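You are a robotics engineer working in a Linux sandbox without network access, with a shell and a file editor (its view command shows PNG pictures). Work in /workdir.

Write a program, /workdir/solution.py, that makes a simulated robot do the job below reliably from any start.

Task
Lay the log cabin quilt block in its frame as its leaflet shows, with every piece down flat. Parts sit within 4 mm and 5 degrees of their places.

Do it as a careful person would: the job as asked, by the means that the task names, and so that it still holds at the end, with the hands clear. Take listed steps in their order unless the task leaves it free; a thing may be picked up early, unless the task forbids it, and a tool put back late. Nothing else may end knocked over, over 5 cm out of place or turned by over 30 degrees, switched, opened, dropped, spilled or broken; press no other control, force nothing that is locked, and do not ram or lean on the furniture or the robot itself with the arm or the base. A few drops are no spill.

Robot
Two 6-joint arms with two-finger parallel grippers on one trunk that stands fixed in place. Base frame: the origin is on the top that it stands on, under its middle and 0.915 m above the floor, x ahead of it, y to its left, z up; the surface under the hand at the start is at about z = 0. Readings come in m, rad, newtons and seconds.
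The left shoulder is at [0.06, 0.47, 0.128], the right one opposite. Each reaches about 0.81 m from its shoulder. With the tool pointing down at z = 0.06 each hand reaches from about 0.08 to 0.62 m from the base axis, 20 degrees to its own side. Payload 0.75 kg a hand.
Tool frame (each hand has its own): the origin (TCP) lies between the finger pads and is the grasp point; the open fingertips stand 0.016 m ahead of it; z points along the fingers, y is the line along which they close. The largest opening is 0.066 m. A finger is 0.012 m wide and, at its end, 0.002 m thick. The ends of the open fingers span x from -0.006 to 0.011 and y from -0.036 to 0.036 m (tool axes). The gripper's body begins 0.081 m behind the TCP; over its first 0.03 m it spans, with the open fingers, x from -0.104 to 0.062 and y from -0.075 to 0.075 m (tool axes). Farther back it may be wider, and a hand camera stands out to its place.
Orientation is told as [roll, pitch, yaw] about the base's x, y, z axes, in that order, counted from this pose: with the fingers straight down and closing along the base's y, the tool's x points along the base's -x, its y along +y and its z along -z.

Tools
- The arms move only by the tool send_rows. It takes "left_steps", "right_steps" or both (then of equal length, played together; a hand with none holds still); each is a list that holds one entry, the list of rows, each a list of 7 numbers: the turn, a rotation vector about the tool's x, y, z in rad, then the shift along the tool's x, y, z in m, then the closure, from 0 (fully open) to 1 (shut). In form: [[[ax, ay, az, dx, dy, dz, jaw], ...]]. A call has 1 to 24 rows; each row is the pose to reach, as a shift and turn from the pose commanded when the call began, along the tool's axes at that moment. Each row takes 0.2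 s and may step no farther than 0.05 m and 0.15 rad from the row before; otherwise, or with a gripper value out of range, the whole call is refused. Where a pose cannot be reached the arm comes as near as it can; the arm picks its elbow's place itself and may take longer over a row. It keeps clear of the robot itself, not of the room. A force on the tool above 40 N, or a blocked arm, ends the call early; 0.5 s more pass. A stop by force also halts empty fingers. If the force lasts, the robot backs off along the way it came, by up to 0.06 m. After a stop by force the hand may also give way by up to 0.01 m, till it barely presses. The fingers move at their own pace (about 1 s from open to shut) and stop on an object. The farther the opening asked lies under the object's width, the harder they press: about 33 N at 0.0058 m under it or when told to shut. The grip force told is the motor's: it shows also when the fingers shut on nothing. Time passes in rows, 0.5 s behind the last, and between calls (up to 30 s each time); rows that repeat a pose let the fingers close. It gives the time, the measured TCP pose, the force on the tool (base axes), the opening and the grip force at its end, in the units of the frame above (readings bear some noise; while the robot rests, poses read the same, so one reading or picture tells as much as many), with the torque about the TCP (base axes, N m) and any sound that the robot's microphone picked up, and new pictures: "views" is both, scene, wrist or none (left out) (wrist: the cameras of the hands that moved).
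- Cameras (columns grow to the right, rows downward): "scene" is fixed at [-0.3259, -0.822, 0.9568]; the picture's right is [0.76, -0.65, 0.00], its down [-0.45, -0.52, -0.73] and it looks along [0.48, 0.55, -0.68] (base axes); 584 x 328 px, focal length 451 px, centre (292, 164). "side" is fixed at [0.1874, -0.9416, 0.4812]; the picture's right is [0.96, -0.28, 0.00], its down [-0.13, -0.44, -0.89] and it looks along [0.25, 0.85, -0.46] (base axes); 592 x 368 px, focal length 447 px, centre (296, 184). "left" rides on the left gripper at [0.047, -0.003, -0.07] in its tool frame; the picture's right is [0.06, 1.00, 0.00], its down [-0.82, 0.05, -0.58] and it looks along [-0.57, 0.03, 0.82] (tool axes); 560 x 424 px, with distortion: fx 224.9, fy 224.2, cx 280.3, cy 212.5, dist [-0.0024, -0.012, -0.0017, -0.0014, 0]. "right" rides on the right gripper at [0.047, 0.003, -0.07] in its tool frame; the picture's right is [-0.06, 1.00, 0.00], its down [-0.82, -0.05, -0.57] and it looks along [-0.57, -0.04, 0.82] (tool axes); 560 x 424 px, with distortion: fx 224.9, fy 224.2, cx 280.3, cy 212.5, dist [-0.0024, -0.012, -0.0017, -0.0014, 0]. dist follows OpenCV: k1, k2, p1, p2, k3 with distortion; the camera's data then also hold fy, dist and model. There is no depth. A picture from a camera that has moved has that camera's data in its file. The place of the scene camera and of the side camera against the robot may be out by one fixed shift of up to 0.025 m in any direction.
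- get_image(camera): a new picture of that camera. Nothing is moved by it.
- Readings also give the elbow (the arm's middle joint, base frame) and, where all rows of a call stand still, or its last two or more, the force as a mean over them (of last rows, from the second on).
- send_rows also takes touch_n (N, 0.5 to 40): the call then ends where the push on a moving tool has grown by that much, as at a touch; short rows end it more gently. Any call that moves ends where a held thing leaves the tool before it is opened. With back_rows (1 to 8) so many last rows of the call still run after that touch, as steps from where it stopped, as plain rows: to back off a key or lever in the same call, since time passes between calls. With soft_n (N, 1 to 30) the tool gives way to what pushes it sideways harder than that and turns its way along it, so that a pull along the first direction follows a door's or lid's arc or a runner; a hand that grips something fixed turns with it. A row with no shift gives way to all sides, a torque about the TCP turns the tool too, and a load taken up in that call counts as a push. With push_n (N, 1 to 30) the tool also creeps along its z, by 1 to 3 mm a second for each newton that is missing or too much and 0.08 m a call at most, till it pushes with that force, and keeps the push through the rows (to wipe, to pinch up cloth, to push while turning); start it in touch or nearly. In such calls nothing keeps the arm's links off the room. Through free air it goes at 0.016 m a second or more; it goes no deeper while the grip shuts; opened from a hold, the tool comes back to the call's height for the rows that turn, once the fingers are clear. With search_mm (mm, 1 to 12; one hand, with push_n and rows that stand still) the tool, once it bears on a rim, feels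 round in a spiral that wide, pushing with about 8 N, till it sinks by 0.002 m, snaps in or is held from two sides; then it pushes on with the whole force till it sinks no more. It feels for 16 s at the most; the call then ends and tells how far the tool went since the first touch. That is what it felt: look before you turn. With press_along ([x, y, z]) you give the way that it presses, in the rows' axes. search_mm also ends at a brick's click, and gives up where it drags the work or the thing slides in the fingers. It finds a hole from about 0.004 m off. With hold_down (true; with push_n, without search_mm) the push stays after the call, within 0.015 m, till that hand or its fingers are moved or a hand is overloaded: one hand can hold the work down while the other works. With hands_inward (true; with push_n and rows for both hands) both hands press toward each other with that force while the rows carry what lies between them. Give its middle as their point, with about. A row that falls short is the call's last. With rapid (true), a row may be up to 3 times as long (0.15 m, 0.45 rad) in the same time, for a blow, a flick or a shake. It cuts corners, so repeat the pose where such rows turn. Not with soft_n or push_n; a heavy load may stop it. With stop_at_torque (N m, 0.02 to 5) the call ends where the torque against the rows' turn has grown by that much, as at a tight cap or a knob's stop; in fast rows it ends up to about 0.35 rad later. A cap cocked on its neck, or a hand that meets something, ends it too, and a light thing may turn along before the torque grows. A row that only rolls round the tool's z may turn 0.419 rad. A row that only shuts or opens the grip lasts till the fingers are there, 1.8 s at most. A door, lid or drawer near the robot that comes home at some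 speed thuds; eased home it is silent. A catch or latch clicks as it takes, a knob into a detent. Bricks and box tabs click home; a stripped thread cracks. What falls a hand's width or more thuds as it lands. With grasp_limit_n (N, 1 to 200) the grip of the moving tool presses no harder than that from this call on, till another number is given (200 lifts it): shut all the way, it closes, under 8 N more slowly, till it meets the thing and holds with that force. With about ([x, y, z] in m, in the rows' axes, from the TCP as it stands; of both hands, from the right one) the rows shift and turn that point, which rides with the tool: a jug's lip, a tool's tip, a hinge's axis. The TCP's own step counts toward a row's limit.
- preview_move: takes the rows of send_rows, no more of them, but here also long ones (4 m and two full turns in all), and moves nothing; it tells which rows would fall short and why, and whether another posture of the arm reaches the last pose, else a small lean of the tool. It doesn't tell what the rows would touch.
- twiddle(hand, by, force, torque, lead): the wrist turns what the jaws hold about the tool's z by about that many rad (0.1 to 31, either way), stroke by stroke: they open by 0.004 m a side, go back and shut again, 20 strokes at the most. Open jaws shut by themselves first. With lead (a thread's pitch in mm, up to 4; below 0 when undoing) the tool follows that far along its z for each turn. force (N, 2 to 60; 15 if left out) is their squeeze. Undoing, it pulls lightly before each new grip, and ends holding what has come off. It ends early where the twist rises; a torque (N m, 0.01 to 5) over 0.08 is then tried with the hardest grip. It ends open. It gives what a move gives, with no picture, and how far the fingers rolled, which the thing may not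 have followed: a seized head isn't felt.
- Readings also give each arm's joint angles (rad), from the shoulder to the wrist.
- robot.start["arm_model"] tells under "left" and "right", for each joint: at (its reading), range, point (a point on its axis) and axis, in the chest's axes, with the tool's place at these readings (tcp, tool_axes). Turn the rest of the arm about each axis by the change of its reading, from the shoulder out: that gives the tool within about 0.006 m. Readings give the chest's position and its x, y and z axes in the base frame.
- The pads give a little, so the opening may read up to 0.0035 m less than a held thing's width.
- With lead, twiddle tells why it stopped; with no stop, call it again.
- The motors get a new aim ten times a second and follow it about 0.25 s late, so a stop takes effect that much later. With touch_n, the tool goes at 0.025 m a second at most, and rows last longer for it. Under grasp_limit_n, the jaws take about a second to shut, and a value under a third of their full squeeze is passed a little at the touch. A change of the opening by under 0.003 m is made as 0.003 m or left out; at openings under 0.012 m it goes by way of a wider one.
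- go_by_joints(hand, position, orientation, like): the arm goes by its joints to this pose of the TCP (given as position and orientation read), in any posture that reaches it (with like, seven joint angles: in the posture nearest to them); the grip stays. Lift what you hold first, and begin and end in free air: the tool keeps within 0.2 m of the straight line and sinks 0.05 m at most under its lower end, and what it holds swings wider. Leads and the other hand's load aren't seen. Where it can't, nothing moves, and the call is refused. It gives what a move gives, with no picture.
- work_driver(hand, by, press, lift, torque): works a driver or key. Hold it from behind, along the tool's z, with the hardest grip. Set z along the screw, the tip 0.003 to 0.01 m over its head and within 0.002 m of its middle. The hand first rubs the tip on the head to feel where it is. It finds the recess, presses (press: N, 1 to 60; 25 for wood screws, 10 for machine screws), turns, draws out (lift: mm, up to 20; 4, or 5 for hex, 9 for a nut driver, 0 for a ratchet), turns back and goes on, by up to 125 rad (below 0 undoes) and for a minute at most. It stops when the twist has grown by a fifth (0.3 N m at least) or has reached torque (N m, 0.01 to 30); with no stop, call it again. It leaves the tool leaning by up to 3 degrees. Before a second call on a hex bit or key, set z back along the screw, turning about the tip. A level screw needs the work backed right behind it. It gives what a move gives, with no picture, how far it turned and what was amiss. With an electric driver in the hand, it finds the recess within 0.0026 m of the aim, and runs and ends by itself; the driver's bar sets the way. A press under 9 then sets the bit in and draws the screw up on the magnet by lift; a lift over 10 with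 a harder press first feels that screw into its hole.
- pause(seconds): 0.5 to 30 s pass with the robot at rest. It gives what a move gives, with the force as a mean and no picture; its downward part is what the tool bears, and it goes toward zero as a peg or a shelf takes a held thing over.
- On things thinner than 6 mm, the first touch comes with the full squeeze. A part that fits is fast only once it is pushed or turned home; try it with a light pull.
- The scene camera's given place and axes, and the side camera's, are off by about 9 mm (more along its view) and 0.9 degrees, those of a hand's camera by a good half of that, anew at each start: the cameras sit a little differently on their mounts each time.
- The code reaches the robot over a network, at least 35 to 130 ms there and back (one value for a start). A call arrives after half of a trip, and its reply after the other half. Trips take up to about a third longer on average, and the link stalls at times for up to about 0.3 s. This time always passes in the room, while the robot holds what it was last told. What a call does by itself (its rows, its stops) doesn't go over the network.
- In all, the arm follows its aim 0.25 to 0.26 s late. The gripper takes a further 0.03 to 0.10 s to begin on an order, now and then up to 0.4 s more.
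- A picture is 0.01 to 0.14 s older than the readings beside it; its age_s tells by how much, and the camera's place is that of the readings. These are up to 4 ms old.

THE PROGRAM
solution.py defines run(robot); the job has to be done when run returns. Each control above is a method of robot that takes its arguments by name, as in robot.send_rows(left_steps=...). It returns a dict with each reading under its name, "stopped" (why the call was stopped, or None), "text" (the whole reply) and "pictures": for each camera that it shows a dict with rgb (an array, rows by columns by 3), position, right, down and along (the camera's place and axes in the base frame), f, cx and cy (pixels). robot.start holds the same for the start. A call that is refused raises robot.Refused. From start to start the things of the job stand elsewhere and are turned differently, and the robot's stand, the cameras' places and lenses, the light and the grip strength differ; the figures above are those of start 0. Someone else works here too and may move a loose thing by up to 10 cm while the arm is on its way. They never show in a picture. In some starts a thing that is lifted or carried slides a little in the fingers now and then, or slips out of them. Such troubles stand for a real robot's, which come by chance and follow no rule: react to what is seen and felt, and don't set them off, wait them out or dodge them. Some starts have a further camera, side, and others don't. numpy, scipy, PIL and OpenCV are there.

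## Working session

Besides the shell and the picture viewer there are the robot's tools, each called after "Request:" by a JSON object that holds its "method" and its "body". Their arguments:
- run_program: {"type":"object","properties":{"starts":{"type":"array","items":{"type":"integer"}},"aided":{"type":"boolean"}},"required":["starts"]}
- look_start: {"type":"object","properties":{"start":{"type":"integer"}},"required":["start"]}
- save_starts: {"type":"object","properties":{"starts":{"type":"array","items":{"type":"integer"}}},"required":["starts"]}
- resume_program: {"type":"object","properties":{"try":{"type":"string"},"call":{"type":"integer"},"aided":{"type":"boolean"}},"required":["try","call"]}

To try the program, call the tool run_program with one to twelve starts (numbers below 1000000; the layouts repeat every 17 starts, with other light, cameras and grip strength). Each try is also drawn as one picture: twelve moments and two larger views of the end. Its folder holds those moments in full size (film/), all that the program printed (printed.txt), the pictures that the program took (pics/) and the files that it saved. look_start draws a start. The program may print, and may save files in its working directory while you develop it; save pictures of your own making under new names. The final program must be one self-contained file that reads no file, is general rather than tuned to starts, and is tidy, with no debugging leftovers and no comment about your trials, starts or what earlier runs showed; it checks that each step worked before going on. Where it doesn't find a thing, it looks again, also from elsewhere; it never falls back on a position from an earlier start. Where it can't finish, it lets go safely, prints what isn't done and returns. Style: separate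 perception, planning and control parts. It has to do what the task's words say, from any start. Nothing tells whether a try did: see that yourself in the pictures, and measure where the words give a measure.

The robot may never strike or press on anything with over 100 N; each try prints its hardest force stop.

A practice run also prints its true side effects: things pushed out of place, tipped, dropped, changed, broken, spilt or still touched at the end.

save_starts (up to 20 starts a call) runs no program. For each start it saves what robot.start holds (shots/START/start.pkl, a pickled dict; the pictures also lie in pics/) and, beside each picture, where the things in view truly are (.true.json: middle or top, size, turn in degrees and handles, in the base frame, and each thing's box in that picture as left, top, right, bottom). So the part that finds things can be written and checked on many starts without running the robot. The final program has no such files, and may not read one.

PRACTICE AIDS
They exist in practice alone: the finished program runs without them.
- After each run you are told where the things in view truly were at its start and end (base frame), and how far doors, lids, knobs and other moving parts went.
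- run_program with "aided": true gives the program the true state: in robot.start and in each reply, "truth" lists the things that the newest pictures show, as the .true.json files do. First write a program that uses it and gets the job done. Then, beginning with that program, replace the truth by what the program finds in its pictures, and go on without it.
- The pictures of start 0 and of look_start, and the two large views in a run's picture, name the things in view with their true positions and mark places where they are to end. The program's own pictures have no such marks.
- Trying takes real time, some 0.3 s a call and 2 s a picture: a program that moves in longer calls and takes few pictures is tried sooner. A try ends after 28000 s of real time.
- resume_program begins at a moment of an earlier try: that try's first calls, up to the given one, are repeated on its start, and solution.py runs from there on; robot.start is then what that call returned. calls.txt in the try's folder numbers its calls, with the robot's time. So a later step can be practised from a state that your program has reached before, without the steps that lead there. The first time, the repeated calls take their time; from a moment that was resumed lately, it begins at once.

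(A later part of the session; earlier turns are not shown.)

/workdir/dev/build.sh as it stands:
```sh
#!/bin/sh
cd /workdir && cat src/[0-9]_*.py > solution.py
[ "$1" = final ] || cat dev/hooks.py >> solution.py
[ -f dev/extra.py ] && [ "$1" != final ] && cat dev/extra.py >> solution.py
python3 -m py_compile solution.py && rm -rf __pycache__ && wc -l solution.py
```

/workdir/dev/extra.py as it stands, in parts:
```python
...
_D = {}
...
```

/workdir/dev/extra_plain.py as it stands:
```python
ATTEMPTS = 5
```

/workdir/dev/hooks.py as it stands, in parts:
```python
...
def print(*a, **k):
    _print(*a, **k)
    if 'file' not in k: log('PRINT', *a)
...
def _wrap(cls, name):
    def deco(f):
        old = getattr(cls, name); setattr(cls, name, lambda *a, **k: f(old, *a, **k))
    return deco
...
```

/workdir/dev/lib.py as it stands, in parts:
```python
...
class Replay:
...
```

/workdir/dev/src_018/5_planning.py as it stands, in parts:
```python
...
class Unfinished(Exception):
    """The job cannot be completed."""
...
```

Request:
{"method": "run_program", "body": {"starts": [31,32,33,34,35,36,37,38]}}

```text
start 31: the program crashed; ended at 17 s after 11 calls; force stops 0; side effects: none; picture: runs/021_start31/film.png
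truly, at the start (base frame, m): quilt block frame middle [0.247, -0.1, 0.012], turned 169.0 degrees; long blue log middle [0.255, 0.301, 0.013], turned -11.0 degrees; short blue log middle [0.21, 0.127, 0.013], turned -11.0 degrees; long pink log middle [0.243, 0.181, 0.013], turned -11.0 degrees; short pink log middle [0.283, 0.235, 0.013], turned -11.0 degrees; long purple log middle [0.382, -0.486, 0.017], turned 7.0 degrees; short purple log middle [0.265, -0.319, 0.017], turned 7.0 degrees; long yellow log middle [0.377, -0.365, 0.017], turned 7.0 degrees; short yellow log middle [0.266, -0.439, 0.017], turned 7.0 degrees; long green log middle [0.397, -0.423, 0.021], turned 7.0 degrees; short green log middle [0.247, -0.381, 0.021], turned 7.0 degrees; long cream log middle [0.395, -0.303, 0.021], turned 7.0 degrees; short cream log middle [0.154, 0.26, 0.021], turned -11.0 degrees; red hearth square middle [0.25, -0.502, 0.025], turned 7.0 degrees; short log tray middle [0.329, -0.405, 0.007], turned -83.0 degrees; long log tray middle [0.238, 0.21, 0.007], turned -101.0 degrees
truly, at the end (base frame, m): quilt block frame middle [0.247, -0.1, 0.012], turned 169.0 degrees; long blue log middle [0.255, 0.301, 0.013], turned -11.0 degrees; short blue log middle [0.21, 0.127, 0.013], turned -11.0 degrees; long pink log middle [0.243, 0.181, 0.013], turned -11.0 degrees; short pink log middle [0.283, 0.235, 0.013], turned -11.0 degrees; long purple log middle [0.382, -0.486, 0.017], turned 7.0 degrees; short purple log middle [0.265, -0.319, 0.017], turned 7.0 degrees; long yellow log middle [0.377, -0.365, 0.017], turned 7.0 degrees; short yellow log middle [0.266, -0.439, 0.017], turned 7.0 degrees; long green log middle [0.397, -0.423, 0.021], turned 7.0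 degrees; short green log middle [0.247, -0.381, 0.021], turned 7.0 degrees; long cream log middle [0.395, -0.303, 0.021], turned 7.0 degrees; short cream log middle [0.154, 0.26, 0.021], turned -11.0 degrees; red hearth square middle [0.25, -0.502, 0.025], turned 7.0 degrees; long log tray middle [0.238, 0.21, 0.007], turned -101.0 degrees; short log tray middle [0.329, -0.405, 0.007], turned -83.0 degrees
Traceback (most recent call last):
  File "solution.py", line 1976, in run
    try: _run(_Spy(robot))
         ~~~~^^^^^^^^^^^^^
  File "solution.py", line 1853, in run
    job.work()
    ~~~~~~~~^^
  File "solution.py", line 1838, in work
    self.persist(self.survey, hand)
    ~~~~~~~~~~~~^^^^^^^^^^^^^^^^^^^
  File "solution.py", line 1815, in persist
    return step(*arguments)
  File "solution.py", line 1891, in <lambda>
    old = getattr(cls, name); setattr(cls, name, lambda *a, **k: f(old, *a, **k))
                                                                 ~^^^^^^^^^^^^^^
  File "solution.py", line 1961, in _
    log(n.upper(), *[x.name if hasattr(x, 'name') else x.arm.side for x in a if isinstance(x, (Piece, Hand))]); return old(s, *a, **k)
                                                                                                                       ~~~^^^^^^^^^^^^
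  File "solution.py", line 1546, in survey
    self.scene.find_missing(self.picture(hand))
    ~~~~~~~~~~~~~~~~~~~~~~~^^^^^^^^^^^^^^^^^^^^
  File "solution.py", line 1130, in find_missing
    self.find_on_tray(picture, piece, ends=2)
    ~~~~~~~~~~~~~~~~~^^^^^^^^^^^^^^^^^^^^^^^^
  File "solution.py", line 1891, in <lambda>
    old = getattr(cls, name); setattr(cls, name, lambda *a, **k: f(old, *a, **k))
                                                                 ~^^^^^^^^^^^^^^
  File "solution.py", line 1939, in _
    log('  find_piece', n, k, piece.name, r, r and (piece.pose[:3, 3] / MM, Rotation.from_matrix(piece.pose[:3, :3]).as_euler('xyz') / DEG, 'frame' * piece.on_frame, 'SIDE' * piece.on_side, piece.tumbles))
                                                                                                                                            ~~~~~~~~^~~~~~~~~~~~~~~~
TypeError: can't multiply sequence by non-int of type 'numpy.bool'

start 32: the program crashed; ended at 17 s after 11 calls; force stops 0; side effects: none; picture: runs/021_start32/film.png
truly, at the start (base frame, m): quilt block frame middle [0.244, -0.08, 0.012], turned -86.0 degrees; long blue log middle [0.241, 0.316, 0.013], turned 2.0 degrees; short blue log middle [0.235, 0.135, 0.013], turned 2.0 degrees; long pink log middle [0.255, 0.196, 0.013], turned 2.0 degrees; short pink log middle [0.283, 0.257, 0.013], turned 2.0 degrees; long purple log middle [0.394, -0.442, 0.017], turned 1.0 degrees; short purple log middle [0.296, -0.262, 0.017], turned 1.0 degrees; long yellow log middle [0.402, -0.321, 0.017], turned 1.0 degrees; short yellow log middle [0.284, -0.383, 0.017], turned 1.0 degrees; long green log middle [0.416, -0.381, 0.021], turned 1.0 degrees; short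 green log middle [0.271, -0.323, 0.021], turned 1.0 degrees; long cream log middle [0.427, -0.261, 0.021], turned 1.0 degrees; short cream log middle [0.151, 0.252, 0.021], turned 2.0 degrees; red hearth square middle [0.261, -0.443, 0.025], turned 1.0 degrees; sugar packet middle [0.52, 0.031, 0.01], turned -98.0 degrees; long log tray middle [0.244, 0.223, 0.007], turned -88.0 degrees
truly, at the end (base frame, m): quilt block frame middle [0.244, -0.08, 0.012], turned -86.0 degrees; long blue log middle [0.241, 0.316, 0.013], turned 2.0 degrees; short blue log middle [0.235, 0.135, 0.013], turned 2.0 degrees; long pink log middle [0.255, 0.196, 0.013], turned 2.0 degrees; short pink log middle [0.283, 0.257, 0.013], turned 2.0 degrees; long purple log middle [0.394, -0.442, 0.017], turned 1.0 degrees; short purple log middle [0.296, -0.262, 0.017], turned 1.0 degrees; long yellow log middle [0.402, -0.321, 0.017], turned 1.0 degrees; short yellow log middle [0.284, -0.383, 0.017], turned 1.0 degrees; long green log middle [0.416, -0.381, 0.021], turned 1.0 degrees; short green log middle [0.271, -0.323, 0.021], turned 1.0 degrees; long cream log middle [0.427, -0.261, 0.021], turned 1.0 degrees; short cream log middle [0.151, 0.252, 0.021], turned 2.0 degrees; red hearth square middle [0.261, -0.443, 0.025], turned 1.0 degrees; long log tray middle [0.244, 0.223, 0.007], turned -88.0 degrees; short log tray middle [0.35, -0.355, 0.007], turned -89.0 degrees
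Traceback (most recent call last):
  File "solution.py", line 1976, in run
    try: _run(_Spy(robot))
         ~~~~^^^^^^^^^^^^^
  File "solution.py", line 1853, in run
    job.work()
    ~~~~~~~~^^
  File "solution.py", line 1838, in work
    self.persist(self.survey, hand)
    ~~~~~~~~~~~~^^^^^^^^^^^^^^^^^^^
  File "solution.py", line 1815, in persist
    return step(*arguments)
  File "solution.py", line 1891, in <lambda>
    old = getattr(cls, name); setattr(cls, name, lambda *a, **k: f(old, *a, **k))
                                                                 ~^^^^^^^^^^^^^^
  File "solution.py", line 1961, in _
    log(n.upper(), *[x.name if hasattr(x, 'name') else x.arm.side for x in a if isinstance(x, (Piece, Hand))]); return old(s, *a, **k)
                                                                                                                       ~~~^^^^^^^^^^^^
  File "solution.py", line 1546, in survey
    self.scene.find_missing(self.picture(hand))
    ~~~~~~~~~~~~~~~~~~~~~~~^^^^^^^^^^^^^^^^^^^^
  File "solution.py", line 1130, in find_missing
    self.find_on_tray(picture, piece, ends=2)
    ~~~~~~~~~~~~~~~~~^^^^^^^^^^^^^^^^^^^^^^^^
  File "solution.py", line 1891, in <lambda>
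    old = getattr(cls, name); setattr(cls, name, lambda *a, **k: f(old, *a, **k))
                                                                 ~^^^^^^^^^^^^^^
  File "solution.py", line 1939, in _
    log('  find_piece', n, k, piece.name, r, r and (piece.pose[:3, 3] / MM, Rotation.from_matrix(piece.pose[:3, :3]).as_euler('xyz') / DEG, 'frame' * piece.on_frame, 'SIDE' * piece.on_side, piece.tumbles))
                                                                                                                                            ~~~~~~~~^~~~~~~~~~~~~~~~
TypeError: can't multiply sequence by non-int of type 'numpy.bool'

start 33: the program crashed; ended at 19 s after 11 calls; force stops 0; side effects: none; picture: runs/021_start33/film.png
truly, at the start (base frame, m): quilt block frame middle [0.217, -0.081, 0.012], turned -99.0 degrees; long blue log middle [0.232, 0.321, 0.013], turned 14.0 degrees; short blue log middle [0.264, 0.143, 0.013], turned 14.0 degrees; long pink log middle [0.271, 0.207, 0.013], turned 14.0 degrees; short pink log middle [0.286, 0.272, 0.013], turned 14.0 degrees; long purple log middle [0.385, -0.48, 0.017], turned 8.0 degrees; short purple log middle [0.264, -0.316, 0.017], turned 8.0 degrees; long yellow log middle [0.378, -0.36, 0.017], turned 8.0 degrees; short yellow log middle [0.269, -0.436, 0.017], turned 8.0 degrees; long green log middle [0.399, -0.417, 0.021], turned 8.0 degrees; short green log middle [0.248, -0.379, 0.021], turned 8.0 degrees; long cream log middle [0.394, -0.297, 0.021], turned 8.0 degrees; short cream log middle [0.157, 0.241, 0.021], turned 14.0 degrees; red hearth square middle [0.254, -0.499, 0.025], turned 8.0 degrees; jar candle middle [0.58, -0.377, 0.073], turned -90.0 degrees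; sugar packet middle [0.52, 0.031, 0.01], turned -98.0 degrees
truly, at the end (base frame, m): quilt block frame middle [0.217, -0.081, 0.012], turned -99.0 degrees; long blue log middle [0.232, 0.321, 0.013], turned 14.0 degrees; short blue log middle [0.264, 0.143, 0.013], turned 14.0 degrees; long pink log middle [0.271, 0.207, 0.013], turned 14.0 degrees; short pink log middle [0.286, 0.272, 0.013], turned 14.0 degrees; long purple log middle [0.385, -0.48, 0.017], turned 8.0 degrees; short purple log middle [0.264, -0.316, 0.017], turned 8.0 degrees; long yellow log middle [0.378, -0.36, 0.017], turned 8.0 degrees; short yellow log middle [0.269, -0.436, 0.017], turned 8.0 degrees; long green log middle [0.399, -0.417, 0.021], turned 8.0 degrees; short green log middle [0.248, -0.379, 0.021], turned 8.0 degrees; long cream log middle [0.394, -0.297, 0.021], turned 8.0 degrees; short cream log middle [0.157, 0.241, 0.021], turned 14.0 degrees; red hearth square middle [0.254, -0.499, 0.025], turned 8.0 degrees; long log tray middle [0.255, 0.231, 0.007], turned -76.0 degrees; short log tray middle [0.33, -0.4, 0.007], turned -82.0 degrees
Traceback (most recent call last):
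  File "solution.py", line 1976, in run
    try: _run(_Spy(robot))
         ~~~~^^^^^^^^^^^^^
  File "solution.py", line 1853, in run
    job.work()
    ~~~~~~~~^^
  File "solution.py", line 1838, in work
    self.persist(self.survey, hand)
    ~~~~~~~~~~~~^^^^^^^^^^^^^^^^^^^
  File "solution.py", line 1815, in persist
    return step(*arguments)
  File "solution.py", line 1891, in <lambda>
    old = getattr(cls, name); setattr(cls, name, lambda *a, **k: f(old, *a, **k))
                                                                 ~^^^^^^^^^^^^^^
  File "solution.py", line 1961, in _
    log(n.upper(), *[x.name if hasattr(x, 'name') else x.arm.side for x in a if isinstance(x, (Piece, Hand))]); return old(s, *a, **k)
                                                                                                                       ~~~^^^^^^^^^^^^
  File "solution.py", line 1546, in survey
    self.scene.find_missing(self.picture(hand))
    ~~~~~~~~~~~~~~~~~~~~~~~^^^^^^^^^^^^^^^^^^^^
  File "solution.py", line 1130, in find_missing
    self.find_on_tray(picture, piece, ends=2)
    ~~~~~~~~~~~~~~~~~^^^^^^^^^^^^^^^^^^^^^^^^
  File "solution.py", line 1891, in <lambda>
    old = getattr(cls, name); setattr(cls, name, lambda *a, **k: f(old, *a, **k))
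                                                                 ~^^^^^^^^^^^^^^
  File "solution.py", line 1939, in _
    log('  find_piece', n, k, piece.name, r, r and (piece.pose[:3, 3] / MM, Rotation.from_matrix(piece.pose[:3, :3]).as_euler('xyz') / DEG, 'frame' * piece.on_frame, 'SIDE' * piece.on_side, piece.tumbles))
                                                                                                                                            ~~~~~~~~^~~~~~~~~~~~~~~~
TypeError: can't multiply sequence by non-int of type 'numpy.bool'

start 34: the program crashed; ended at 18 s after 11 calls; force stops 0; side effects: none; picture: runs/021_start34/film.png
truly, at the start (base frame, m): quilt block frame middle [0.255, -0.1, 0.012], turned -1.0 degrees; long blue log middle [0.259, 0.295, 0.013], turned 1.0 degrees; short blue log middle [0.251, 0.114, 0.013], turned 1.0 degrees; long pink log middle [0.272, 0.175, 0.013], turned 1.0 degrees; short pink log middle [0.3, 0.236, 0.013], turned 1.0 degrees; long purple log middle [0.372, -0.479, 0.017], turned 7.0 degrees; short purple log middle [0.255, -0.312, 0.017], turned 7.0 degrees; long yellow log middle [0.367, -0.359, 0.017], turned 7.0 degrees; short yellow log middle [0.256, -0.433, 0.017], turned 7.0 degrees; long green log middle [0.387, -0.417, 0.021], turned 7.0 degrees; short green log middle [0.237, -0.375, 0.021], turned 7.0 degrees; long cream log middle [0.385, -0.296, 0.021], turned 7.0 degrees; short cream log middle [0.168, 0.233, 0.021], turned 1.0 degrees; red hearth square middle [0.24, -0.495, 0.025], turned 7.0 degrees; long log tray middle [0.261, 0.202, 0.007], turned -89.0 degrees; cocoa packet middle [0.511, -0.034, 0.01], turned -98.0 degrees
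truly, at the end (base frame, m): quilt block frame middle [0.255, -0.1, 0.012], turned -1.0 degrees; long blue log middle [0.259, 0.295, 0.013], turned 1.0 degrees; short blue log middle [0.251, 0.114, 0.013], turned 1.0 degrees; long pink log middle [0.272, 0.175, 0.013], turned 1.0 degrees; short pink log middle [0.3, 0.236, 0.013], turned 1.0 degrees; long purple log middle [0.372, -0.479, 0.017], turned 7.0 degrees; short purple log middle [0.255, -0.312, 0.017], turned 7.0 degrees; long yellow log middle [0.367, -0.359, 0.017], turned 7.0 degrees; short yellow log middle [0.256, -0.433, 0.017], turned 7.0 degrees; long green log middle [0.387, -0.417, 0.021], turned 7.0 degrees; short green log middle [0.237, -0.375, 0.021], turned 7.0 degrees; long cream log middle [0.385, -0.296, 0.021], turned 7.0 degrees; short cream log middle [0.168, 0.233, 0.021], turned 1.0 degrees; red hearth square middle [0.24, -0.495, 0.025], turned 7.0 degrees; long log tray middle [0.261, 0.202, 0.007], turned -89.0 degrees; short log tray middle [0.319, -0.398, 0.007], turned -83.0 degrees
Traceback (most recent call last):
  File "solution.py", line 1976, in run
    try: _run(_Spy(robot))
         ~~~~^^^^^^^^^^^^^
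  File "solution.py", line 1853, in run
    job.work()
    ~~~~~~~~^^
  File "solution.py", line 1838, in work
    self.persist(self.survey, hand)
    ~~~~~~~~~~~~^^^^^^^^^^^^^^^^^^^
  File "solution.py", line 1815, in persist
    return step(*arguments)
  File "solution.py", line 1891, in <lambda>
    old = getattr(cls, name); setattr(cls, name, lambda *a, **k: f(old, *a, **k))
                                                                 ~^^^^^^^^^^^^^^
  File "solution.py", line 1961, in _
    log(n.upper(), *[x.name if hasattr(x, 'name') else x.arm.side for x in a if isinstance(x, (Piece, Hand))]); return old(s, *a, **k)
                                                                                                                       ~~~^^^^^^^^^^^^
  File "solution.py", line 1546, in survey
    self.scene.find_missing(self.picture(hand))
    ~~~~~~~~~~~~~~~~~~~~~~~^^^^^^^^^^^^^^^^^^^^
  File "solution.py", line 1130, in find_missing
    self.find_on_tray(picture, piece, ends=2)
    ~~~~~~~~~~~~~~~~~^^^^^^^^^^^^^^^^^^^^^^^^
  File "solution.py", line 1891, in <lambda>
    old = getattr(cls, name); setattr(cls, name, lambda *a, **k: f(old, *a, **k))
                                                                 ~^^^^^^^^^^^^^^
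  File "solution.py", line 1939, in _
    log('  find_piece', n, k, piece.name, r, r and (piece.pose[:3, 3] / MM, Rotation.from_matrix(piece.pose[:3, :3]).as_euler('xyz') / DEG, 'frame' * piece.on_frame, 'SIDE' * piece.on_side, piece.tumbles))
                                                                                                                                            ~~~~~~~~^~~~~~~~~~~~~~~~
TypeError: can't multiply sequence by non-int of type 'numpy.bool'

start 35: the program crashed; ended at 18 s after 11 calls; force stops 0; side effects: none; picture: runs/021_start35/film.png
truly, at the start (base frame, m): quilt block frame middle [0.287, -0.096, 0.012], turned -9.0 degrees; long blue log middle [0.243, 0.298, 0.013], turned 1.0 degrees; short blue log middle [0.236, 0.118, 0.013], turned 1.0 degrees; long pink log middle [0.256, 0.178, 0.013], turned 1.0 degrees; short pink log middle [0.285, 0.239, 0.013], turned 1.0 degrees; long purple log middle [0.374, -0.503, 0.017], turned -1.0 degrees; short purple log middle [0.282, -0.322, 0.017], turned -1.0 degrees; long yellow log middle [0.387, -0.384, 0.017], turned -1.0 degrees; short yellow log middle [0.266, -0.441, 0.017], turned -1.0 degrees; long green log middle [0.398, -0.444, 0.021], turned -1.0 degrees; short green log middle [0.256, -0.381, 0.021], turned -1.0 degrees; long cream log middle [0.413, -0.324, 0.021], turned -1.0 degrees; short cream log middle [0.153, 0.236, 0.021], turned 1.0 degrees; red hearth square middle [0.241, -0.501, 0.025], turned -1.0 degrees; sugar packet middle [0.52, 0.031, 0.01], turned -98.0 degrees; cocoa packet middle [0.511, -0.034, 0.01], turned -98.0 degrees
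truly, at the end (base frame, m): quilt block frame middle [0.287, -0.096, 0.012], turned -9.0 degrees; long blue log middle [0.243, 0.298, 0.013], turned 1.0 degrees; short blue log middle [0.236, 0.118, 0.013], turned 1.0 degrees; long pink log middle [0.256, 0.178, 0.013], turned 1.0 degrees; short pink log middle [0.285, 0.239, 0.013], turned 1.0 degrees; long purple log middle [0.374, -0.503, 0.017], turned -1.0 degrees; short purple log middle [0.282, -0.322, 0.017], turned -1.0 degrees; long yellow log middle [0.387, -0.384, 0.017], turned -1.0 degrees; short yellow log middle [0.266, -0.441, 0.017], turned -1.0 degrees; long green log middle [0.398, -0.444, 0.021], turned -1.0 degrees; short green log middle [0.256, -0.381, 0.021], turned -1.0 degrees; long cream log middle [0.413, -0.324, 0.021], turned -1.0 degrees; short cream log middle [0.153, 0.236, 0.021], turned 1.0 degrees; red hearth square middle [0.241, -0.501, 0.025], turned -1.0 degrees; long log tray middle [0.245, 0.205, 0.007], turned -89.0 degrees; short log tray middle [0.333, -0.416, 0.007], turned -91.0 degrees
Traceback (most recent call last):
  File "solution.py", line 1976, in run
    try: _run(_Spy(robot))
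         ~~~~^^^^^^^^^^^^^
  File "solution.py", line 1853, in run
    job.work()
    ~~~~~~~~^^
  File "solution.py", line 1838, in work
    self.persist(self.survey, hand)
    ~~~~~~~~~~~~^^^^^^^^^^^^^^^^^^^
  File "solution.py", line 1815, in persist
    return step(*arguments)
  File "solution.py", line 1891, in <lambda>
    old = getattr(cls, name); setattr(cls, name, lambda *a, **k: f(old, *a, **k))
                                                                 ~^^^^^^^^^^^^^^
  File "solution.py", line 1961, in _
    log(n.upper(), *[x.name if hasattr(x, 'name') else x.arm.side for x in a if isinstance(x, (Piece, Hand))]); return old(s, *a, **k)
                                                                                                                       ~~~^^^^^^^^^^^^
  File "solution.py", line 1546, in survey
    self.scene.find_missing(self.picture(hand))
    ~~~~~~~~~~~~~~~~~~~~~~~^^^^^^^^^^^^^^^^^^^^
  File "solution.py", line 1130, in find_missing
    self.find_on_tray(picture, piece, ends=2)
    ~~~~~~~~~~~~~~~~~^^^^^^^^^^^^^^^^^^^^^^^^
  File "solution.py", line 1891, in <lambda>
    old = getattr(cls, name); setattr(cls, name, lambda *a, **k: f(old, *a, **k))
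                                                                 ~^^^^^^^^^^^^^^
  File "solution.py", line 1939, in _
    log('  find_piece', n, k, piece.name, r, r and (piece.pose[:3, 3] / MM, Rotation.from_matrix(piece.pose[:3, :3]).as_euler('xyz') / DEG, 'frame' * piece.on_frame, 'SIDE' * piece.on_side, piece.tumbles))
                                                                                                                                            ~~~~~~~~^~~~~~~~~~~~~~~~
TypeError: can't multiply sequence by non-int of type 'numpy.bool'

start 36: the program crashed; ended at 18 s after 11 calls; force stops 0; side effects: none; picture: runs/021_start36/film.png
truly, at the start (base frame, m): quilt block frame middle [0.213, -0.119, 0.012], turned -88.0 degrees; long blue log middle [0.255, 0.303, 0.013], turned -10.0 degrees; short blue log middle [0.21, 0.129, 0.013], turned -10.0 degrees; long pink log middle [0.243, 0.184, 0.013], turned -10.0 degrees; short pink log middle [0.283, 0.237, 0.013], turned -10.0 degrees; long purple log middle [0.366, -0.49, 0.017], turned 11.0 degrees; short purple log middle [0.236, -0.333, 0.017], turned 11.0 degrees; long yellow log middle [0.352, -0.37, 0.017], turned 11.0 degrees; short yellow log middle [0.247, -0.453, 0.017], turned 11.0 degrees; long green log middle [0.376, -0.426, 0.021], turned 11.0 degrees; short green log middle [0.223, -0.396, 0.021], turned 11.0 degrees; long cream log middle [0.364, -0.306, 0.021], turned 11.0 degrees; short cream log middle [0.153, 0.261, 0.021], turned -10.0 degrees; red hearth square middle [0.235, -0.516, 0.025], turned 11.0 degrees; short log tray middle [0.306, -0.413, 0.007], turned -79.0 degrees; jar candle middle [0.58, -0.377, 0.073], turned -90.0 degrees
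truly, at the end (base frame, m): quilt block frame middle [0.213, -0.119, 0.012], turned -88.0 degrees; long blue log middle [0.255, 0.303, 0.013], turned -10.0 degrees; short blue log middle [0.21, 0.129, 0.013], turned -10.0 degrees; long pink log middle [0.243, 0.184, 0.013], turned -10.0 degrees; short pink log middle [0.283, 0.237, 0.013], turned -10.0 degrees; long purple log middle [0.366, -0.49, 0.017], turned 11.0 degrees; short purple log middle [0.236, -0.333, 0.017], turned 11.0 degrees; long yellow log middle [0.352, -0.37, 0.017], turned 11.0 degrees; short yellow log middle [0.247, -0.453, 0.017], turned 11.0 degrees; long green log middle [0.376, -0.426, 0.021], turned 11.0 degrees; short green log middle [0.223, -0.396, 0.021], turned 11.0 degrees; long cream log middle [0.364, -0.306, 0.021], turned 11.0 degrees; short cream log middle [0.153, 0.261, 0.021], turned -10.0 degrees; red hearth square middle [0.235, -0.516, 0.025], turned 11.0 degrees; long log tray middle [0.238, 0.212, 0.007], turned -100.0 degrees; short log tray middle [0.306, -0.413, 0.007], turned -79.0 degrees
Traceback (most recent call last):
  File "solution.py", line 1976, in run
    try: _run(_Spy(robot))
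         ~~~~^^^^^^^^^^^^^
  File "solution.py", line 1853, in run
    job.work()
    ~~~~~~~~^^
  File "solution.py", line 1838, in work
    self.persist(self.survey, hand)
    ~~~~~~~~~~~~^^^^^^^^^^^^^^^^^^^
  File "solution.py", line 1815, in persist
    return step(*arguments)
  File "solution.py", line 1891, in <lambda>
    old = getattr(cls, name); setattr(cls, name, lambda *a, **k: f(old, *a, **k))
                                                                 ~^^^^^^^^^^^^^^
  File "solution.py", line 1961, in _
    log(n.upper(), *[x.name if hasattr(x, 'name') else x.arm.side for x in a if isinstance(x, (Piece, Hand))]); return old(s, *a, **k)
                                                                                                                       ~~~^^^^^^^^^^^^
  File "solution.py", line 1546, in survey
    self.scene.find_missing(self.picture(hand))
    ~~~~~~~~~~~~~~~~~~~~~~~^^^^^^^^^^^^^^^^^^^^
  File "solution.py", line 1130, in find_missing
    self.find_on_tray(picture, piece, ends=2)
    ~~~~~~~~~~~~~~~~~^^^^^^^^^^^^^^^^^^^^^^^^
  File "solution.py", line 1891, in <lambda>
    old = getattr(cls, name); setattr(cls, name, lambda *a, **k: f(old, *a, **k))
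                                                                 ~^^^^^^^^^^^^^^
  File "solution.py", line 1939, in _
    log('  find_piece', n, k, piece.name, r, r and (piece.pose[:3, 3] / MM, Rotation.from_matrix(piece.pose[:3, :3]).as_euler('xyz') / DEG, 'frame' * piece.on_frame, 'SIDE' * piece.on_side, piece.tumbles))
                                                                                                                                            ~~~~~~~~^~~~~~~~~~~~~~~~
TypeError: can't multiply sequence by non-int of type 'numpy.bool'

start 37: the program crashed; ended at 19 s after 11 calls; force stops 0; side effects: none; picture: runs/021_start37/film.png
truly, at the start (base frame, m): quilt block frame middle [0.291, -0.122, 0.012], turned -89.0 degrees; long blue log middle [0.243, 0.31, 0.013], turned 10.0 degrees; short blue log middle [0.262, 0.131, 0.013], turned 10.0 degrees; long pink log middle [0.274, 0.194, 0.013], turned 10.0 degrees; short pink log middle [0.293, 0.258, 0.013], turned 10.0 degrees; long purple log middle [0.371, -0.507, 0.017], turned -6.0 degrees; short purple log middle [0.295, -0.318, 0.017], turned -6.0 degrees; long yellow log middle [0.394, -0.389, 0.017], turned -6.0 degrees; short yellow log middle [0.269, -0.436, 0.017], turned -6.0 degrees; long green log middle [0.401, -0.45, 0.021], turned -6.0 degrees; short green log middle [0.264, -0.375, 0.021], turned -6.0 degrees; long cream log middle [0.425, -0.332, 0.021], turned -6.0 degrees; short cream log middle [0.163, 0.235, 0.021], turned 10.0 degrees; red hearth square middle [0.239, -0.493, 0.025], turned -6.0 degrees; short log tray middle [0.338, -0.416, 0.007], turned -96.0 degrees; jar candle middle [0.58, -0.377, 0.073], turned -90.0 degrees
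truly, at the end (base frame, m): quilt block frame middle [0.291, -0.122, 0.012], turned -89.0 degrees; long blue log middle [0.243, 0.31, 0.013], turned 10.0 degrees; short blue log middle [0.262, 0.131, 0.013], turned 10.0 degrees; long pink log middle [0.274, 0.194, 0.013], turned 10.0 degrees; short pink log middle [0.293, 0.258, 0.013], turned 10.0 degrees; long purple log middle [0.371, -0.507, 0.017], turned -6.0 degrees; short purple log middle [0.295, -0.318, 0.017], turned -6.0 degrees; long yellow log middle [0.394, -0.389, 0.017], turned -6.0 degrees; short yellow log middle [0.269, -0.436, 0.017], turned -6.0 degrees; long green log middle [0.401, -0.45, 0.021], turned -6.0 degrees; short green log middle [0.264, -0.375, 0.021], turned -6.0 degrees; long cream log middle [0.425, -0.332, 0.021], turned -6.0 degrees; short cream log middle [0.163, 0.235, 0.021], turned 10.0 degrees; red hearth square middle [0.239, -0.493, 0.025], turned -6.0 degrees; long log tray middle [0.259, 0.218, 0.007], turned -80.0 degrees; short log tray middle [0.338, -0.416, 0.007], turned -96.0 degrees
Traceback (most recent call last):
  File "solution.py", line 1976, in run
    try: _run(_Spy(robot))
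         ~~~~^^^^^^^^^^^^^
  File "solution.py", line 1853, in run
    job.work()
    ~~~~~~~~^^
  File "solution.py", line 1838, in work
    self.persist(self.survey, hand)
    ~~~~~~~~~~~~^^^^^^^^^^^^^^^^^^^
  File "solution.py", line 1815, in persist
    return step(*arguments)
  File "solution.py", line 1891, in <lambda>
    old = getattr(cls, name); setattr(cls, name, lambda *a, **k: f(old, *a, **k))
                                                                 ~^^^^^^^^^^^^^^
  File "solution.py", line 1961, in _
    log(n.upper(), *[x.name if hasattr(x, 'name') else x.arm.side for x in a if isinstance(x, (Piece, Hand))]); return old(s, *a, **k)
                                                                                                                       ~~~^^^^^^^^^^^^
  File "solution.py", line 1546, in survey
    self.scene.find_missing(self.picture(hand))
    ~~~~~~~~~~~~~~~~~~~~~~~^^^^^^^^^^^^^^^^^^^^
  File "solution.py", line 1130, in find_missing
    self.find_on_tray(picture, piece, ends=2)
    ~~~~~~~~~~~~~~~~~^^^^^^^^^^^^^^^^^^^^^^^^
  File "solution.py", line 1891, in <lambda>
    old = getattr(cls, name); setattr(cls, name, lambda *a, **k: f(old, *a, **k))
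                                                                 ~^^^^^^^^^^^^^^
  File "solution.py", line 1939, in _
    log('  find_piece', n, k, piece.name, r, r and (piece.pose[:3, 3] / MM, Rotation.from_matrix(piece.pose[:3, :3]).as_euler('xyz') / DEG, 'frame' * piece.on_frame, 'SIDE' * piece.on_side, piece.tumbles))
                                                                                                                                            ~~~~~~~~^~~~~~~~~~~~~~~~
TypeError: can't multiply sequence by non-int of type 'numpy.bool'

start 38: the program crashed; ended at 16 s after 11 calls; force stops 0; side effects: none; picture: runs/021_start38/film.png
truly, at the start (base frame, m): quilt block frame middle [0.244, -0.083, 0.012], turned -96.0 degrees; long blue log middle [0.267, 0.321, 0.013], turned 0.0 degrees; short blue log middle [0.256, 0.141, 0.013], turned 0.0 degrees; long pink log middle [0.278, 0.201, 0.013], turned 0.0 degrees; short pink log middle [0.308, 0.261, 0.013], turned 0.0 degrees; long purple log middle [0.383, -0.482, 0.017], turned 10.0 degrees; short purple log middle [0.258, -0.321, 0.017], turned 10.0 degrees; long yellow log middle [0.373, -0.362, 0.017], turned 10.0 degrees; short yellow log middle [0.266, -0.442, 0.017], turned 10.0 degrees; long green log middle [0.396, -0.419, 0.021], turned 10.0 degrees; short green log middle [0.244, -0.384, 0.021], turned 10.0 degrees; long cream log middle [0.387, -0.299, 0.021], turned 10.0 degrees; short cream log middle [0.176, 0.26, 0.021], turned 0.0 degrees; red hearth square middle [0.252, -0.505, 0.025], turned 10.0 degrees; long log tray middle [0.268, 0.228, 0.007], turned -90.0 degrees; sugar packet middle [0.52, 0.031, 0.01], turned -98.0 degrees
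truly, at the end (base frame, m): quilt block frame middle [0.244, -0.083, 0.012], turned -96.0 degrees; long blue log middle [0.267, 0.321, 0.013], turned 0.0 degrees; short blue log middle [0.256, 0.141, 0.013], turned 0.0 degrees; long pink log middle [0.278, 0.201, 0.013], turned 0.0 degrees; short pink log middle [0.308, 0.261, 0.013], turned 0.0 degrees; long purple log middle [0.383, -0.482, 0.017], turned 10.0 degrees; short purple log middle [0.258, -0.321, 0.017], turned 10.0 degrees; long yellow log middle [0.373, -0.362, 0.017], turned 10.0 degrees; short yellow log middle [0.266, -0.442, 0.017], turned 10.0 degrees; long green log middle [0.396, -0.419, 0.021], turned 10.0 degrees; short green log middle [0.244, -0.384, 0.021], turned 10.0 degrees; long cream log middle [0.387, -0.299, 0.021], turned 10.0 degrees; short cream log middle [0.176, 0.26, 0.021], turned 0.0 degrees; red hearth square middle [0.252, -0.505, 0.025], turned 10.0 degrees; short log tray middle [0.326, -0.404, 0.007], turned -80.0 degrees; long log tray middle [0.268, 0.228, 0.007], turned -90.0 degrees
Traceback (most recent call last):
  File "solution.py", line 1976, in run
    try: _run(_Spy(robot))
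         ~~~~^^^^^^^^^^^^^
  File "solution.py", line 1853, in run
    job.work()
    ~~~~~~~~^^
  File "solution.py", line 1838, in work
    self.persist(self.survey, hand)
    ~~~~~~~~~~~~^^^^^^^^^^^^^^^^^^^
  File "solution.py", line 1815, in persist
    return step(*arguments)
  File "solution.py", line 1891, in <lambda>
    old = getattr(cls, name); setattr(cls, name, lambda *a, **k: f(old, *a, **k))
                                                                 ~^^^^^^^^^^^^^^
  File "solution.py", line 1961, in _
    log(n.upper(), *[x.name if hasattr(x, 'name') else x.arm.side for x in a if isinstance(x, (Piece, Hand))]); return old(s, *a, **k)
                                                                                                                       ~~~^^^^^^^^^^^^
  File "solution.py", line 1546, in survey
    self.scene.find_missing(self.picture(hand))
    ~~~~~~~~~~~~~~~~~~~~~~~^^^^^^^^^^^^^^^^^^^^
  File "solution.py", line 1130, in find_missing
    self.find_on_tray(picture, piece, ends=2)
    ~~~~~~~~~~~~~~~~~^^^^^^^^^^^^^^^^^^^^^^^^
  File "solution.py", line 1891, in <lambda>
    old = getattr(cls, name); setattr(cls, name, lambda *a, **k: f(old, *a, **k))
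                                                                 ~^^^^^^^^^^^^^^
  File "solution.py", line 1939, in _
    log('  find_piece', n, k, piece.name, r, r and (piece.pose[:3, 3] / MM, Rotation.from_matrix(piece.pose[:3, :3]).as_euler('xyz') / DEG, 'frame' * piece.on_frame, 'SIDE' * piece.on_side, piece.tumbles))
                                                                                                                                            ~~~~~~~~^~~~~~~~~~~~~~~~
TypeError: can't multiply sequence by non-int of type 'numpy.bool'
```

```bash
cd /workdir; export OMP_NUM_THREADS=1; sed -i "s/'frame' \* piece.on_frame, 'SIDE' \* piece.on_side/'frame' * int(piece.on_frame), 'SIDE' * int(piece.on_side)/" dev/hooks.py
cat > dev/smoke.py <<'E'
# runs solution.py against a kinematic stand-in that hands out the pictures of a recorded run in order
exec(open('/workdir/dev/lib.py').read())
import tempfile
rb=Replay(sys.argv[1]); d=tempfile.mkdtemp(); os.chdir(d); G={}
exec(compile(open('/workdir/solution.py').read(),'solution.py','exec'),G)
try: G['run'](rb)
except KeyboardInterrupt as e: print(e)
print(d,rb.n,len(rb.replies))
E
cp dev/extra_plain.py dev/extra.py; dev/build.sh; (timeout 550 python3 dev/smoke.py 017_start27 2>&1 | tail -8) & (timeout 550 python3 dev/smoke.py 017_start30 2>&1 | tail -8); wait
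```

```text
1980 solution.py
diverged at 63
/tmp/tmp8x406otg 63 406
diverged at 254
/tmp/tmpbn91dq57 254 378
```

```bash
cd /workdir; cp dev/extra_drop.py dev/extra.py; cat >> dev/extra.py <<'E'
def _plan(job):
    if not _D:
        _D['rng'] = np.random.default_rng(int(abs(job.left.arm.robot.start['left_position'][0]) * 1e6))
        _D.update(zip(job.scene.pieces, ['mid', 'seat', 'lift'] + [None] * 10))
    return _D
@_wrap(Job, 'lay')
def _(old, s, piece):
    if piece is s.scene.pieces[3]: raise Unfinished('test over')
    return old(s, piece)
@_wrap(Job, 'can_go_on')
def _(old, s, hand, piece):
    if piece is s.scene.pieces[0] and s.holder and not _S.get('turned'):
        _S['turned'] = 1; piece.tumbles = 1
    return old(s, hand, piece)
E
dev/build.sh
```

```text
2024 solution.py
```

Request:
{"method": "run_program", "body": {"starts": [31,32]}}

```text
start 31: the program ran to its end; ended at 408 s after 213 calls; force stops 0; side effects: none; picture: runs/022_start31/film.png
truly, at the start (base frame, m): quilt block frame middle [0.247, -0.1, 0.012], turned 169.0 degrees; long blue log middle [0.255, 0.301, 0.013], turned -11.0 degrees; short blue log middle [0.21, 0.127, 0.013], turned -11.0 degrees; long pink log middle [0.243, 0.181, 0.013], turned -11.0 degrees; short pink log middle [0.283, 0.235, 0.013], turned -11.0 degrees; long purple log middle [0.382, -0.486, 0.017], turned 7.0 degrees; short purple log middle [0.265, -0.319, 0.017], turned 7.0 degrees; long yellow log middle [0.377, -0.365, 0.017], turned 7.0 degrees; short yellow log middle [0.266, -0.439, 0.017], turned 7.0 degrees; long green log middle [0.397, -0.423, 0.021], turned 7.0 degrees; short green log middle [0.247, -0.381, 0.021], turned 7.0 degrees; long cream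 log middle [0.395, -0.303, 0.021], turned 7.0 degrees; short cream log middle [0.154, 0.26, 0.021], turned -11.0 degrees; red hearth square middle [0.25, -0.502, 0.025], turned 7.0 degrees; short log tray middle [0.329, -0.405, 0.007], turned -83.0 degrees; long log tray middle [0.238, 0.21, 0.007], turned -101.0 degrees
truly, at the end (base frame, m): quilt block frame middle [0.247, -0.1, 0.012], turned 169.0 degrees; long blue log middle [0.264, -0.013, 0.024], turned -11.0 degrees; short blue log middle [0.158, -0.096, 0.024], turned 79.0 degrees; long pink log middle [0.243, -0.189, 0.024], turned -11.0 degrees; short pink log middle [0.283, 0.235, 0.013], turned -11.0 degrees; long purple log middle [0.382, -0.486, 0.017], turned 7.0 degrees; short purple log middle [0.265, -0.319, 0.017], turned 7.0 degrees; long yellow log middle [0.377, -0.365, 0.017], turned 7.0 degrees; short yellow log middle [0.266, -0.439, 0.017], turned 7.0 degrees; long green log middle [0.397, -0.423, 0.021], turned 7.0 degrees; short green log middle [0.247, -0.381, 0.021], turned 7.0 degrees; long cream log middle [0.395, -0.303, 0.021], turned 7.0 degrees; short cream log middle [0.154, 0.26, 0.021], turned -11.0 degrees; red hearth square middle [0.25, -0.502, 0.025], turned 7.0 degrees; long log tray middle [0.238, 0.21, 0.007], turned -101.0 degrees; short log tray middle [0.329, -0.405, 0.007], turned -83.0 degrees
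truly, parts that move: first island drawer slides from 0 (shut) to 400 (open) mm: 0 at the start, 0 to 0 on the way, 0 at the end; second island drawer slides from 0 (shut) to 400 (open) mm: 0 at the start, 0 to 0 on the way, 0 at the end
Mishap: forced drop.
Mishap: forced drop.
Mishap: forced drop.
Not done, as test over.  Not laid: short pink log, long purple log, short purple log, long yellow log, short yellow log, long green log, short green log, long cream log, short cream log, red hearth square.

start 32: the program ran to its end; ended at 622 s after 305 calls; force stops 0; side effects: none; picture: runs/022_start32/film.png
truly, at the start (base frame, m): quilt block frame middle [0.244, -0.08, 0.012], turned -86.0 degrees; long blue log middle [0.241, 0.316, 0.013], turned 2.0 degrees; short blue log middle [0.235, 0.135, 0.013], turned 2.0 degrees; long pink log middle [0.255, 0.196, 0.013], turned 2.0 degrees; short pink log middle [0.283, 0.257, 0.013], turned 2.0 degrees; long purple log middle [0.394, -0.442, 0.017], turned 1.0 degrees; short purple log middle [0.296, -0.262, 0.017], turned 1.0 degrees; long yellow log middle [0.402, -0.321, 0.017], turned 1.0 degrees; short yellow log middle [0.284, -0.383, 0.017], turned 1.0 degrees; long green log middle [0.416, -0.381, 0.021], turned 1.0 degrees; short green log middle [0.271, -0.323, 0.021], turned 1.0 degrees; long cream log middle [0.427, -0.261, 0.021], turned 1.0 degrees; short cream log middle [0.151, 0.252, 0.021], turned 2.0 degrees; red hearth square middle [0.261, -0.443, 0.025], turned 1.0 degrees; sugar packet middle [0.52, 0.031, 0.01], turned -98.0 degrees; long log tray middle [0.244, 0.223, 0.007], turned -88.0 degrees
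truly, at the end (base frame, m): quilt block frame middle [0.244, -0.08, 0.012], turned -86.0 degrees; long blue log middle [0.238, 0.008, 0.024], turned 4.0 degrees; short blue log middle [0.157, -0.098, 0.024], turned 94.0 degrees; long pink log middle [0.263, -0.167, 0.024], turned 4.0 degrees; short pink log middle [0.283, 0.256, 0.013], turned 2.0 degrees; long purple log middle [0.394, -0.442, 0.017], turned 1.0 degrees; short purple log middle [0.296, -0.262, 0.017], turned 1.0 degrees; long yellow log middle [0.402, -0.321, 0.017], turned 1.0 degrees; short yellow log middle [0.284, -0.383, 0.017], turned 1.0 degrees; long green log middle [0.416, -0.381, 0.021], turned 1.0 degrees; short green log middle [0.271, -0.323, 0.021], turned 1.0 degrees; long cream log middle [0.427, -0.261, 0.021], turned 1.0 degrees; short cream log middle [0.151, 0.251, 0.021], turned 2.0 degrees; red hearth square middle [0.261, -0.443, 0.025], turned 1.0 degrees; long log tray middle [0.244, 0.222, 0.007], turned -88.0 degrees; short log tray middle [0.35, -0.355, 0.007], turned -89.0 degrees
Mishap: forced drop.
Mishap: the left arm stopped: stopped in row 9 (left hand): the held thing left the tool; the commanded pose is now the measured one.
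Mishap: forced drop.
Mishap: forced drop.
Not done, as test over.  Not laid: short pink log, long purple log, short purple log, long yellow log, short yellow log, long green log, short green log, long cream log, short cream log, red hearth square.
```

```bash
cd /workdir; for s in 31 32; do echo == $s; grep -E "find_piece find_(any|on_tray \{'ends': 1)|FORCED|TURN_OVER|PRINT|print .* top|SEARCH|HAND_ON|INSERT|PICK|cpu" runs/022_start$s/log.txt | grep -v "top \[0.9[0-9]*\]" | sed 's/array//g; s/  */ /g; s/find_piece //; s/ log//' | cut -c1-170 | head -75; done
```

```text
== 31
[ 19 38] PICK left long blue
[ 26 55] TURN_OVER left long blue
[ 32 68] SEARCH long blue
[ 34 71] find_anyhow {'ends': 0, 'share': 0.6} long blue True (([252. , 282.6, 12.7]), ([ 3.1, -0.4, -10. ]), '', '', 2)
[ 36 78] find_on_tray {'ends': 1} long blue True (([252.5, 282.8, 13.5]), ([ 0. , 0. , -9.9]), '', '', 2)
[ 36 78] print long blue top [1.0] [ 0. -0.2 -0. -0.1 -0. -0.1]
[ 36 78] PICK left long blue
[ 38 80] print long blue top [1.0] [-0.1 0. -0.3 -0.1 0.1 -0.1]
[ 45 92] INSERT left long blue
[ 45 92] FORCED DROP mid long blue
[ 48 97] PRINT Mishap: forced drop.
[ 50 99] SEARCH long blue
[ 52 101] find_anyhow {'ends': 0, 'share': 0.6} long blue True (([191.1, 123.9, 24.2]), ([ 3.7, 2.6, -9.2]), '', '', 1)
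[ 54 108] find_on_tray {'ends': 1} long blue False False
[ 54 108] find_anyhow {'ends': 1, 'share': 0.8} long blue False False
[ 56 121] find_anyhow {'ends': 0, 'share': 0.6} long blue True (([254.7, 52.2, 12. ]), ([-2. , -1.8, -9.7]), '', 'SIDE', 1)
[ 58 128] find_on_tray {'ends': 1} long blue False False
[ 58 128] find_anyhow {'ends': 1, 'share': 0.8} long blue True (([252.1, 53.7, 12.6]), ([ 1.1, 0. , -10.4]), '', 'SIDE', 1)
[ 58 128] print long blue top [0.1, 0.18] None
[ 58 128] print long blue top [-0.0, 0.17] None
[ 58 128] PICK left long blue
[ 60 133] print long blue top [0.1, 0.18] None
[ 60 133] print long blue top [-0.0, 0.16] None
[ 62 137] print long blue top [0.11, 0.16] None
[ 62 137] print long blue top [0.04, 0.13] None
[ 65 144] TURN_OVER left long blue
[ 71 158] SEARCH long blue
[ 73 161] find_anyhow {'ends': 0, 'share': 0.6} long blue True (([254.4, 300.2, 11.3]), ([ -4.9, -1.4, -10.2]), '', '', 2)
[ 75 169] find_on_tray {'ends': 1} long blue True (([255.4, 300.6, 13.1]), ([ 0., 0., -10.]), '', '', 2)
[ 75 169] print long blue top [1.0] [-0.1 0.2 0.1 -0.1 0. 0. ]
[ 75 169] PICK left long blue
[ 77 171] print long blue top [1.0] [ 0.1 -0.1 0.1 -0. -0. 0. ]
[ 82 181] INSERT left long blue
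[ 99 206] PICK left short blue
[106 219] HAND_ON left short blue
[110 224] FORCED DROP seat short blue
[113 228] PRINT Mishap: forced drop.
[115 230] SEARCH short blue
[117 233] find_anyhow {'ends': 0, 'share': 0.6} short blue True (([274.9, 43.5, 8.1]), ([ 0.7, 1.3, -13.2]), '', '', 1)
[119 241] find_on_tray {'ends': 1} short blue True (([275.8, 43.8, 6.2]), ([ 0. , 0. , -13.5]), '', '', 1)
[119 241] PICK right short blue
[122 250] print short blue top [0.15, 0.64] [ 11. -3.5 1.7 0.2 -10.7 -0.8]
[124 253] print short blue top [-0.04, 0.95] [-3.5 3.6 0.7 -0.4 11.1 -2. ]
[131 268] INSERT right short blue
[149 296] SEARCH long pink
[152 304] PICK left long pink
[156 309] print long pink top [0.83] [ 0.5 -0.3 -0.5 -0.1 -0.1 0.1]
[159 315] HAND_ON left long pink
[159 315] FORCED DROP lift long pink
[161 317] PRINT Mishap: forced drop.
[163 319] SEARCH long pink
[165 322] find_anyhow {'ends': 0, 'share': 0.6} long pink True (([243. , 177.8, 13.8]), ([ 0.3, 0.3, -16.5]), '', '', 1)
[167 330] find_on_tray {'ends': 1} long pink True (([242.8, 177.6, 13.2]), ([ 0. , 0. , -16.5]), '', '', 1)
[167 330] PICK left long pink
[171 335] print long pink top [0.83] [ 0.3 0.1 -0.3 0.1 -0.2 -0.2]
[178 348] HAND_ON left long pink
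[184 358] PICK right long pink
[187 366] print long pink top [0.85] [-0.2 0. 0.7 0.3 0.2 -0.1]
[189 369] print long pink top [0.84] [-0.1 0. 0.1 0. -0.4 -0.1]
[193 378] INSERT right long pink
[212 404] print long pink top [0.85] [ 0.1 -0.1 0.2 0. 0. 0. ]
[212 404] PRINT Not done, as test over. Not laid: short pink, long purple log, short purple log, long yellow log, short yellow log, long green log, short green log, long 
[213 408] cpu 86
== 32
[ 19 35] SEARCH long blue
[ 21 42] PICK left long blue
[ 28 56] TURN_OVER left long blue
[ 34 69] SEARCH long blue
[ 36 73] find_anyhow {'ends': 0, 'share': 0.6} long blue True (([242.5, 305.4, 9.5]), ([-7.5, -0.1, 2.5]), '', '', 2)
[ 38 81] find_on_tray {'ends': 1} long blue True (([245.2, 307.6, 10.8]), ([0. , 0. , 2.6]), '', '', 2)
[ 38 81] PICK left long blue
[ 45 93] INSERT left long blue
[ 45 93] FORCED DROP mid long blue
[ 48 98] PRINT Mishap: forced drop.
[ 50 100] SEARCH long blue
[ 52 102] find_anyhow {'ends': 0, 'share': 0.6} long blue True (([242.4, 70.9, 13.2]), ([-3. , 4. , 4.9]), '', '', 1)
[ 54 111] find_on_tray {'ends': 1} long blue True (([243.4, 70.2, 7.7]), ([0. , 0. , 5.3]), '', '', 1)
[ 54 111] print long blue top [0.03, 0.19] None
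[ 54 111] print long blue top [0.04, 0.2] None
[ 54 111] find_anyhow {'ends': 1, 'share': 0.8} long blue True (([243.2, 70.3, 8.9]), ([1. , 0.7, 5.3]), '', '', 1)
[ 54 111] print long blue top [0.03, 0.19] None
[ 54 111] print long blue top [0.03, 0.2] None
[ 54 111] PICK left long blue
[ 56 120] print long blue top [0.03, 0.18] None
[ 56 120] print long blue top [0.04, 0.19] None
[ 58 124] print long blue top [0.06, 0.22] None
[ 58 124] print long blue top [0.08, 0.23] None
[ 63 135] TURN_OVER left long blue
[ 69 148] SEARCH long blue
[ 71 151] find_anyhow {'ends': 0, 'share': 0.6} long blue True (([243.4, 307. , 9.8]), ([ 3.2, -0.8, 3. ]), '', '', 2)
[ 73 158] find_on_tray {'ends': 1} long blue True (([245. , 307.8, 11. ]), ([0. , 0. , 3.2]), '', '', 2)
[ 73 158] print long blue top [0.02, 0.2] None
[ 73 158] print long blue top [0.06, 0.21] None
[ 73 158] find_anyhow {'ends': 1, 'share': 0.8} long blue True (([244.2, 308.7, 13.8]), ([6. , 1.2, 3.1]), '', '', 2)
[ 73 158] print long blue top [0.04, 0.18] None
[ 73 158] print long blue top [0.03, 0.16] None
[ 73 158] PICK left long blue
[ 75 165] print long blue top [0.04, 0.18] None
[ 75 165] print long blue top [0.02, 0.16] None
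[ 77 169] print long blue top [0.07, 0.22] None
[ 77 169] print long blue top [0.06, 0.23] None
[ 80 178] TURN_OVER left long blue
[ 86 191] SEARCH long blue
[ 88 194] find_anyhow {'ends': 0, 'share': 0.6} long blue True (([241.6, 304.5, 10.2]), ([ 2.9, -1.4, 3.2]), '', '', 3)
[ 90 202] find_on_tray {'ends': 1} long blue True (([245.2, 305.6, 10.7]), ([0. , 0. , 3.2]), '', '', 3)
[ 90 202] print long blue top [0.02, 0.2] None
[ 90 202] print long blue top [0.06, 0.2] None
[ 90 202] find_anyhow {'ends': 1, 'share': 0.8} long blue True (([245.1, 305.9, 11.2]), ([2.1, 0.2, 3.2]), '', '', 3)
[ 90 202] print long blue top [0.03, 0.2] None
[ 90 202] print long blue top [0.05, 0.2] None
[ 90 202] PICK left long blue
[ 92 210] print long blue top [0.03, 0.2] None
[ 92 210] print long blue top [0.05, 0.17] None
[ 94 213] print long blue top [0.05, 0.21] None
[ 94 213] print long blue top [0.08, 0.21] None
[ 98 222] TURN_OVER left long blue
[104 235] SEARCH long blue
[106 239] find_anyhow {'ends': 0, 'share': 0.6} long blue True (([242.5, 306.4, 9.8]), ([ 1.1, -1.2, 2.7]), '', '', 4)
[108 245] find_on_tray {'ends': 1} long blue True (([244.9, 307.8, 10.5]), ([0. , 0. , 2.9]), '', '', 4)
[108 245] print long blue top [0.02, 0.2] None
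[108 245] print long blue top [0.05, 0.19] None
[108 245] find_anyhow {'ends': 1, 'share': 0.8} long blue True (([244.9, 308.3, 10.6]), ([4.3, 0.2, 2.9]), '', '', 4)
[108 245] print long blue top [0.02, 0.18] None
[108 245] print long blue top [0.05, 0.17] None
[108 245] PICK left long blue
[110 253] print long blue top [0.03, 0.19] None
[110 253] print long blue top [0.05, 0.18] None
[112 258] print long blue top [0.05, 0.21] None
[112 258] print long blue top [0.08, 0.2] None
[115 265] TURN_OVER left long blue
[121 278] SEARCH long blue
[123 282] find_anyhow {'ends': 0, 'share': 0.6} long blue True (([240.6, 325.2, 14.4]), ([-0.1, -1.1, 2.4]), '', 'SIDE', 5)
[125 286] find_on_tray {'ends': 1} long blue False False
[125 286] find_anyhow {'ends': 1, 'share': 0.8} long blue True (([242.8, 326.6, 15.3]), ([ 1.5, -0.1, 2.5]), '', 'SIDE', 5)
[125 286] print long blue top [0.09, 0.22] None
[125 286] print long blue top [0.05, 0.14] None
[125 286] PICK left long blue
[127 292] print long blue top [0.13, 0.21] None
[127 292] print long blue top [0.05, 0.13] None
```

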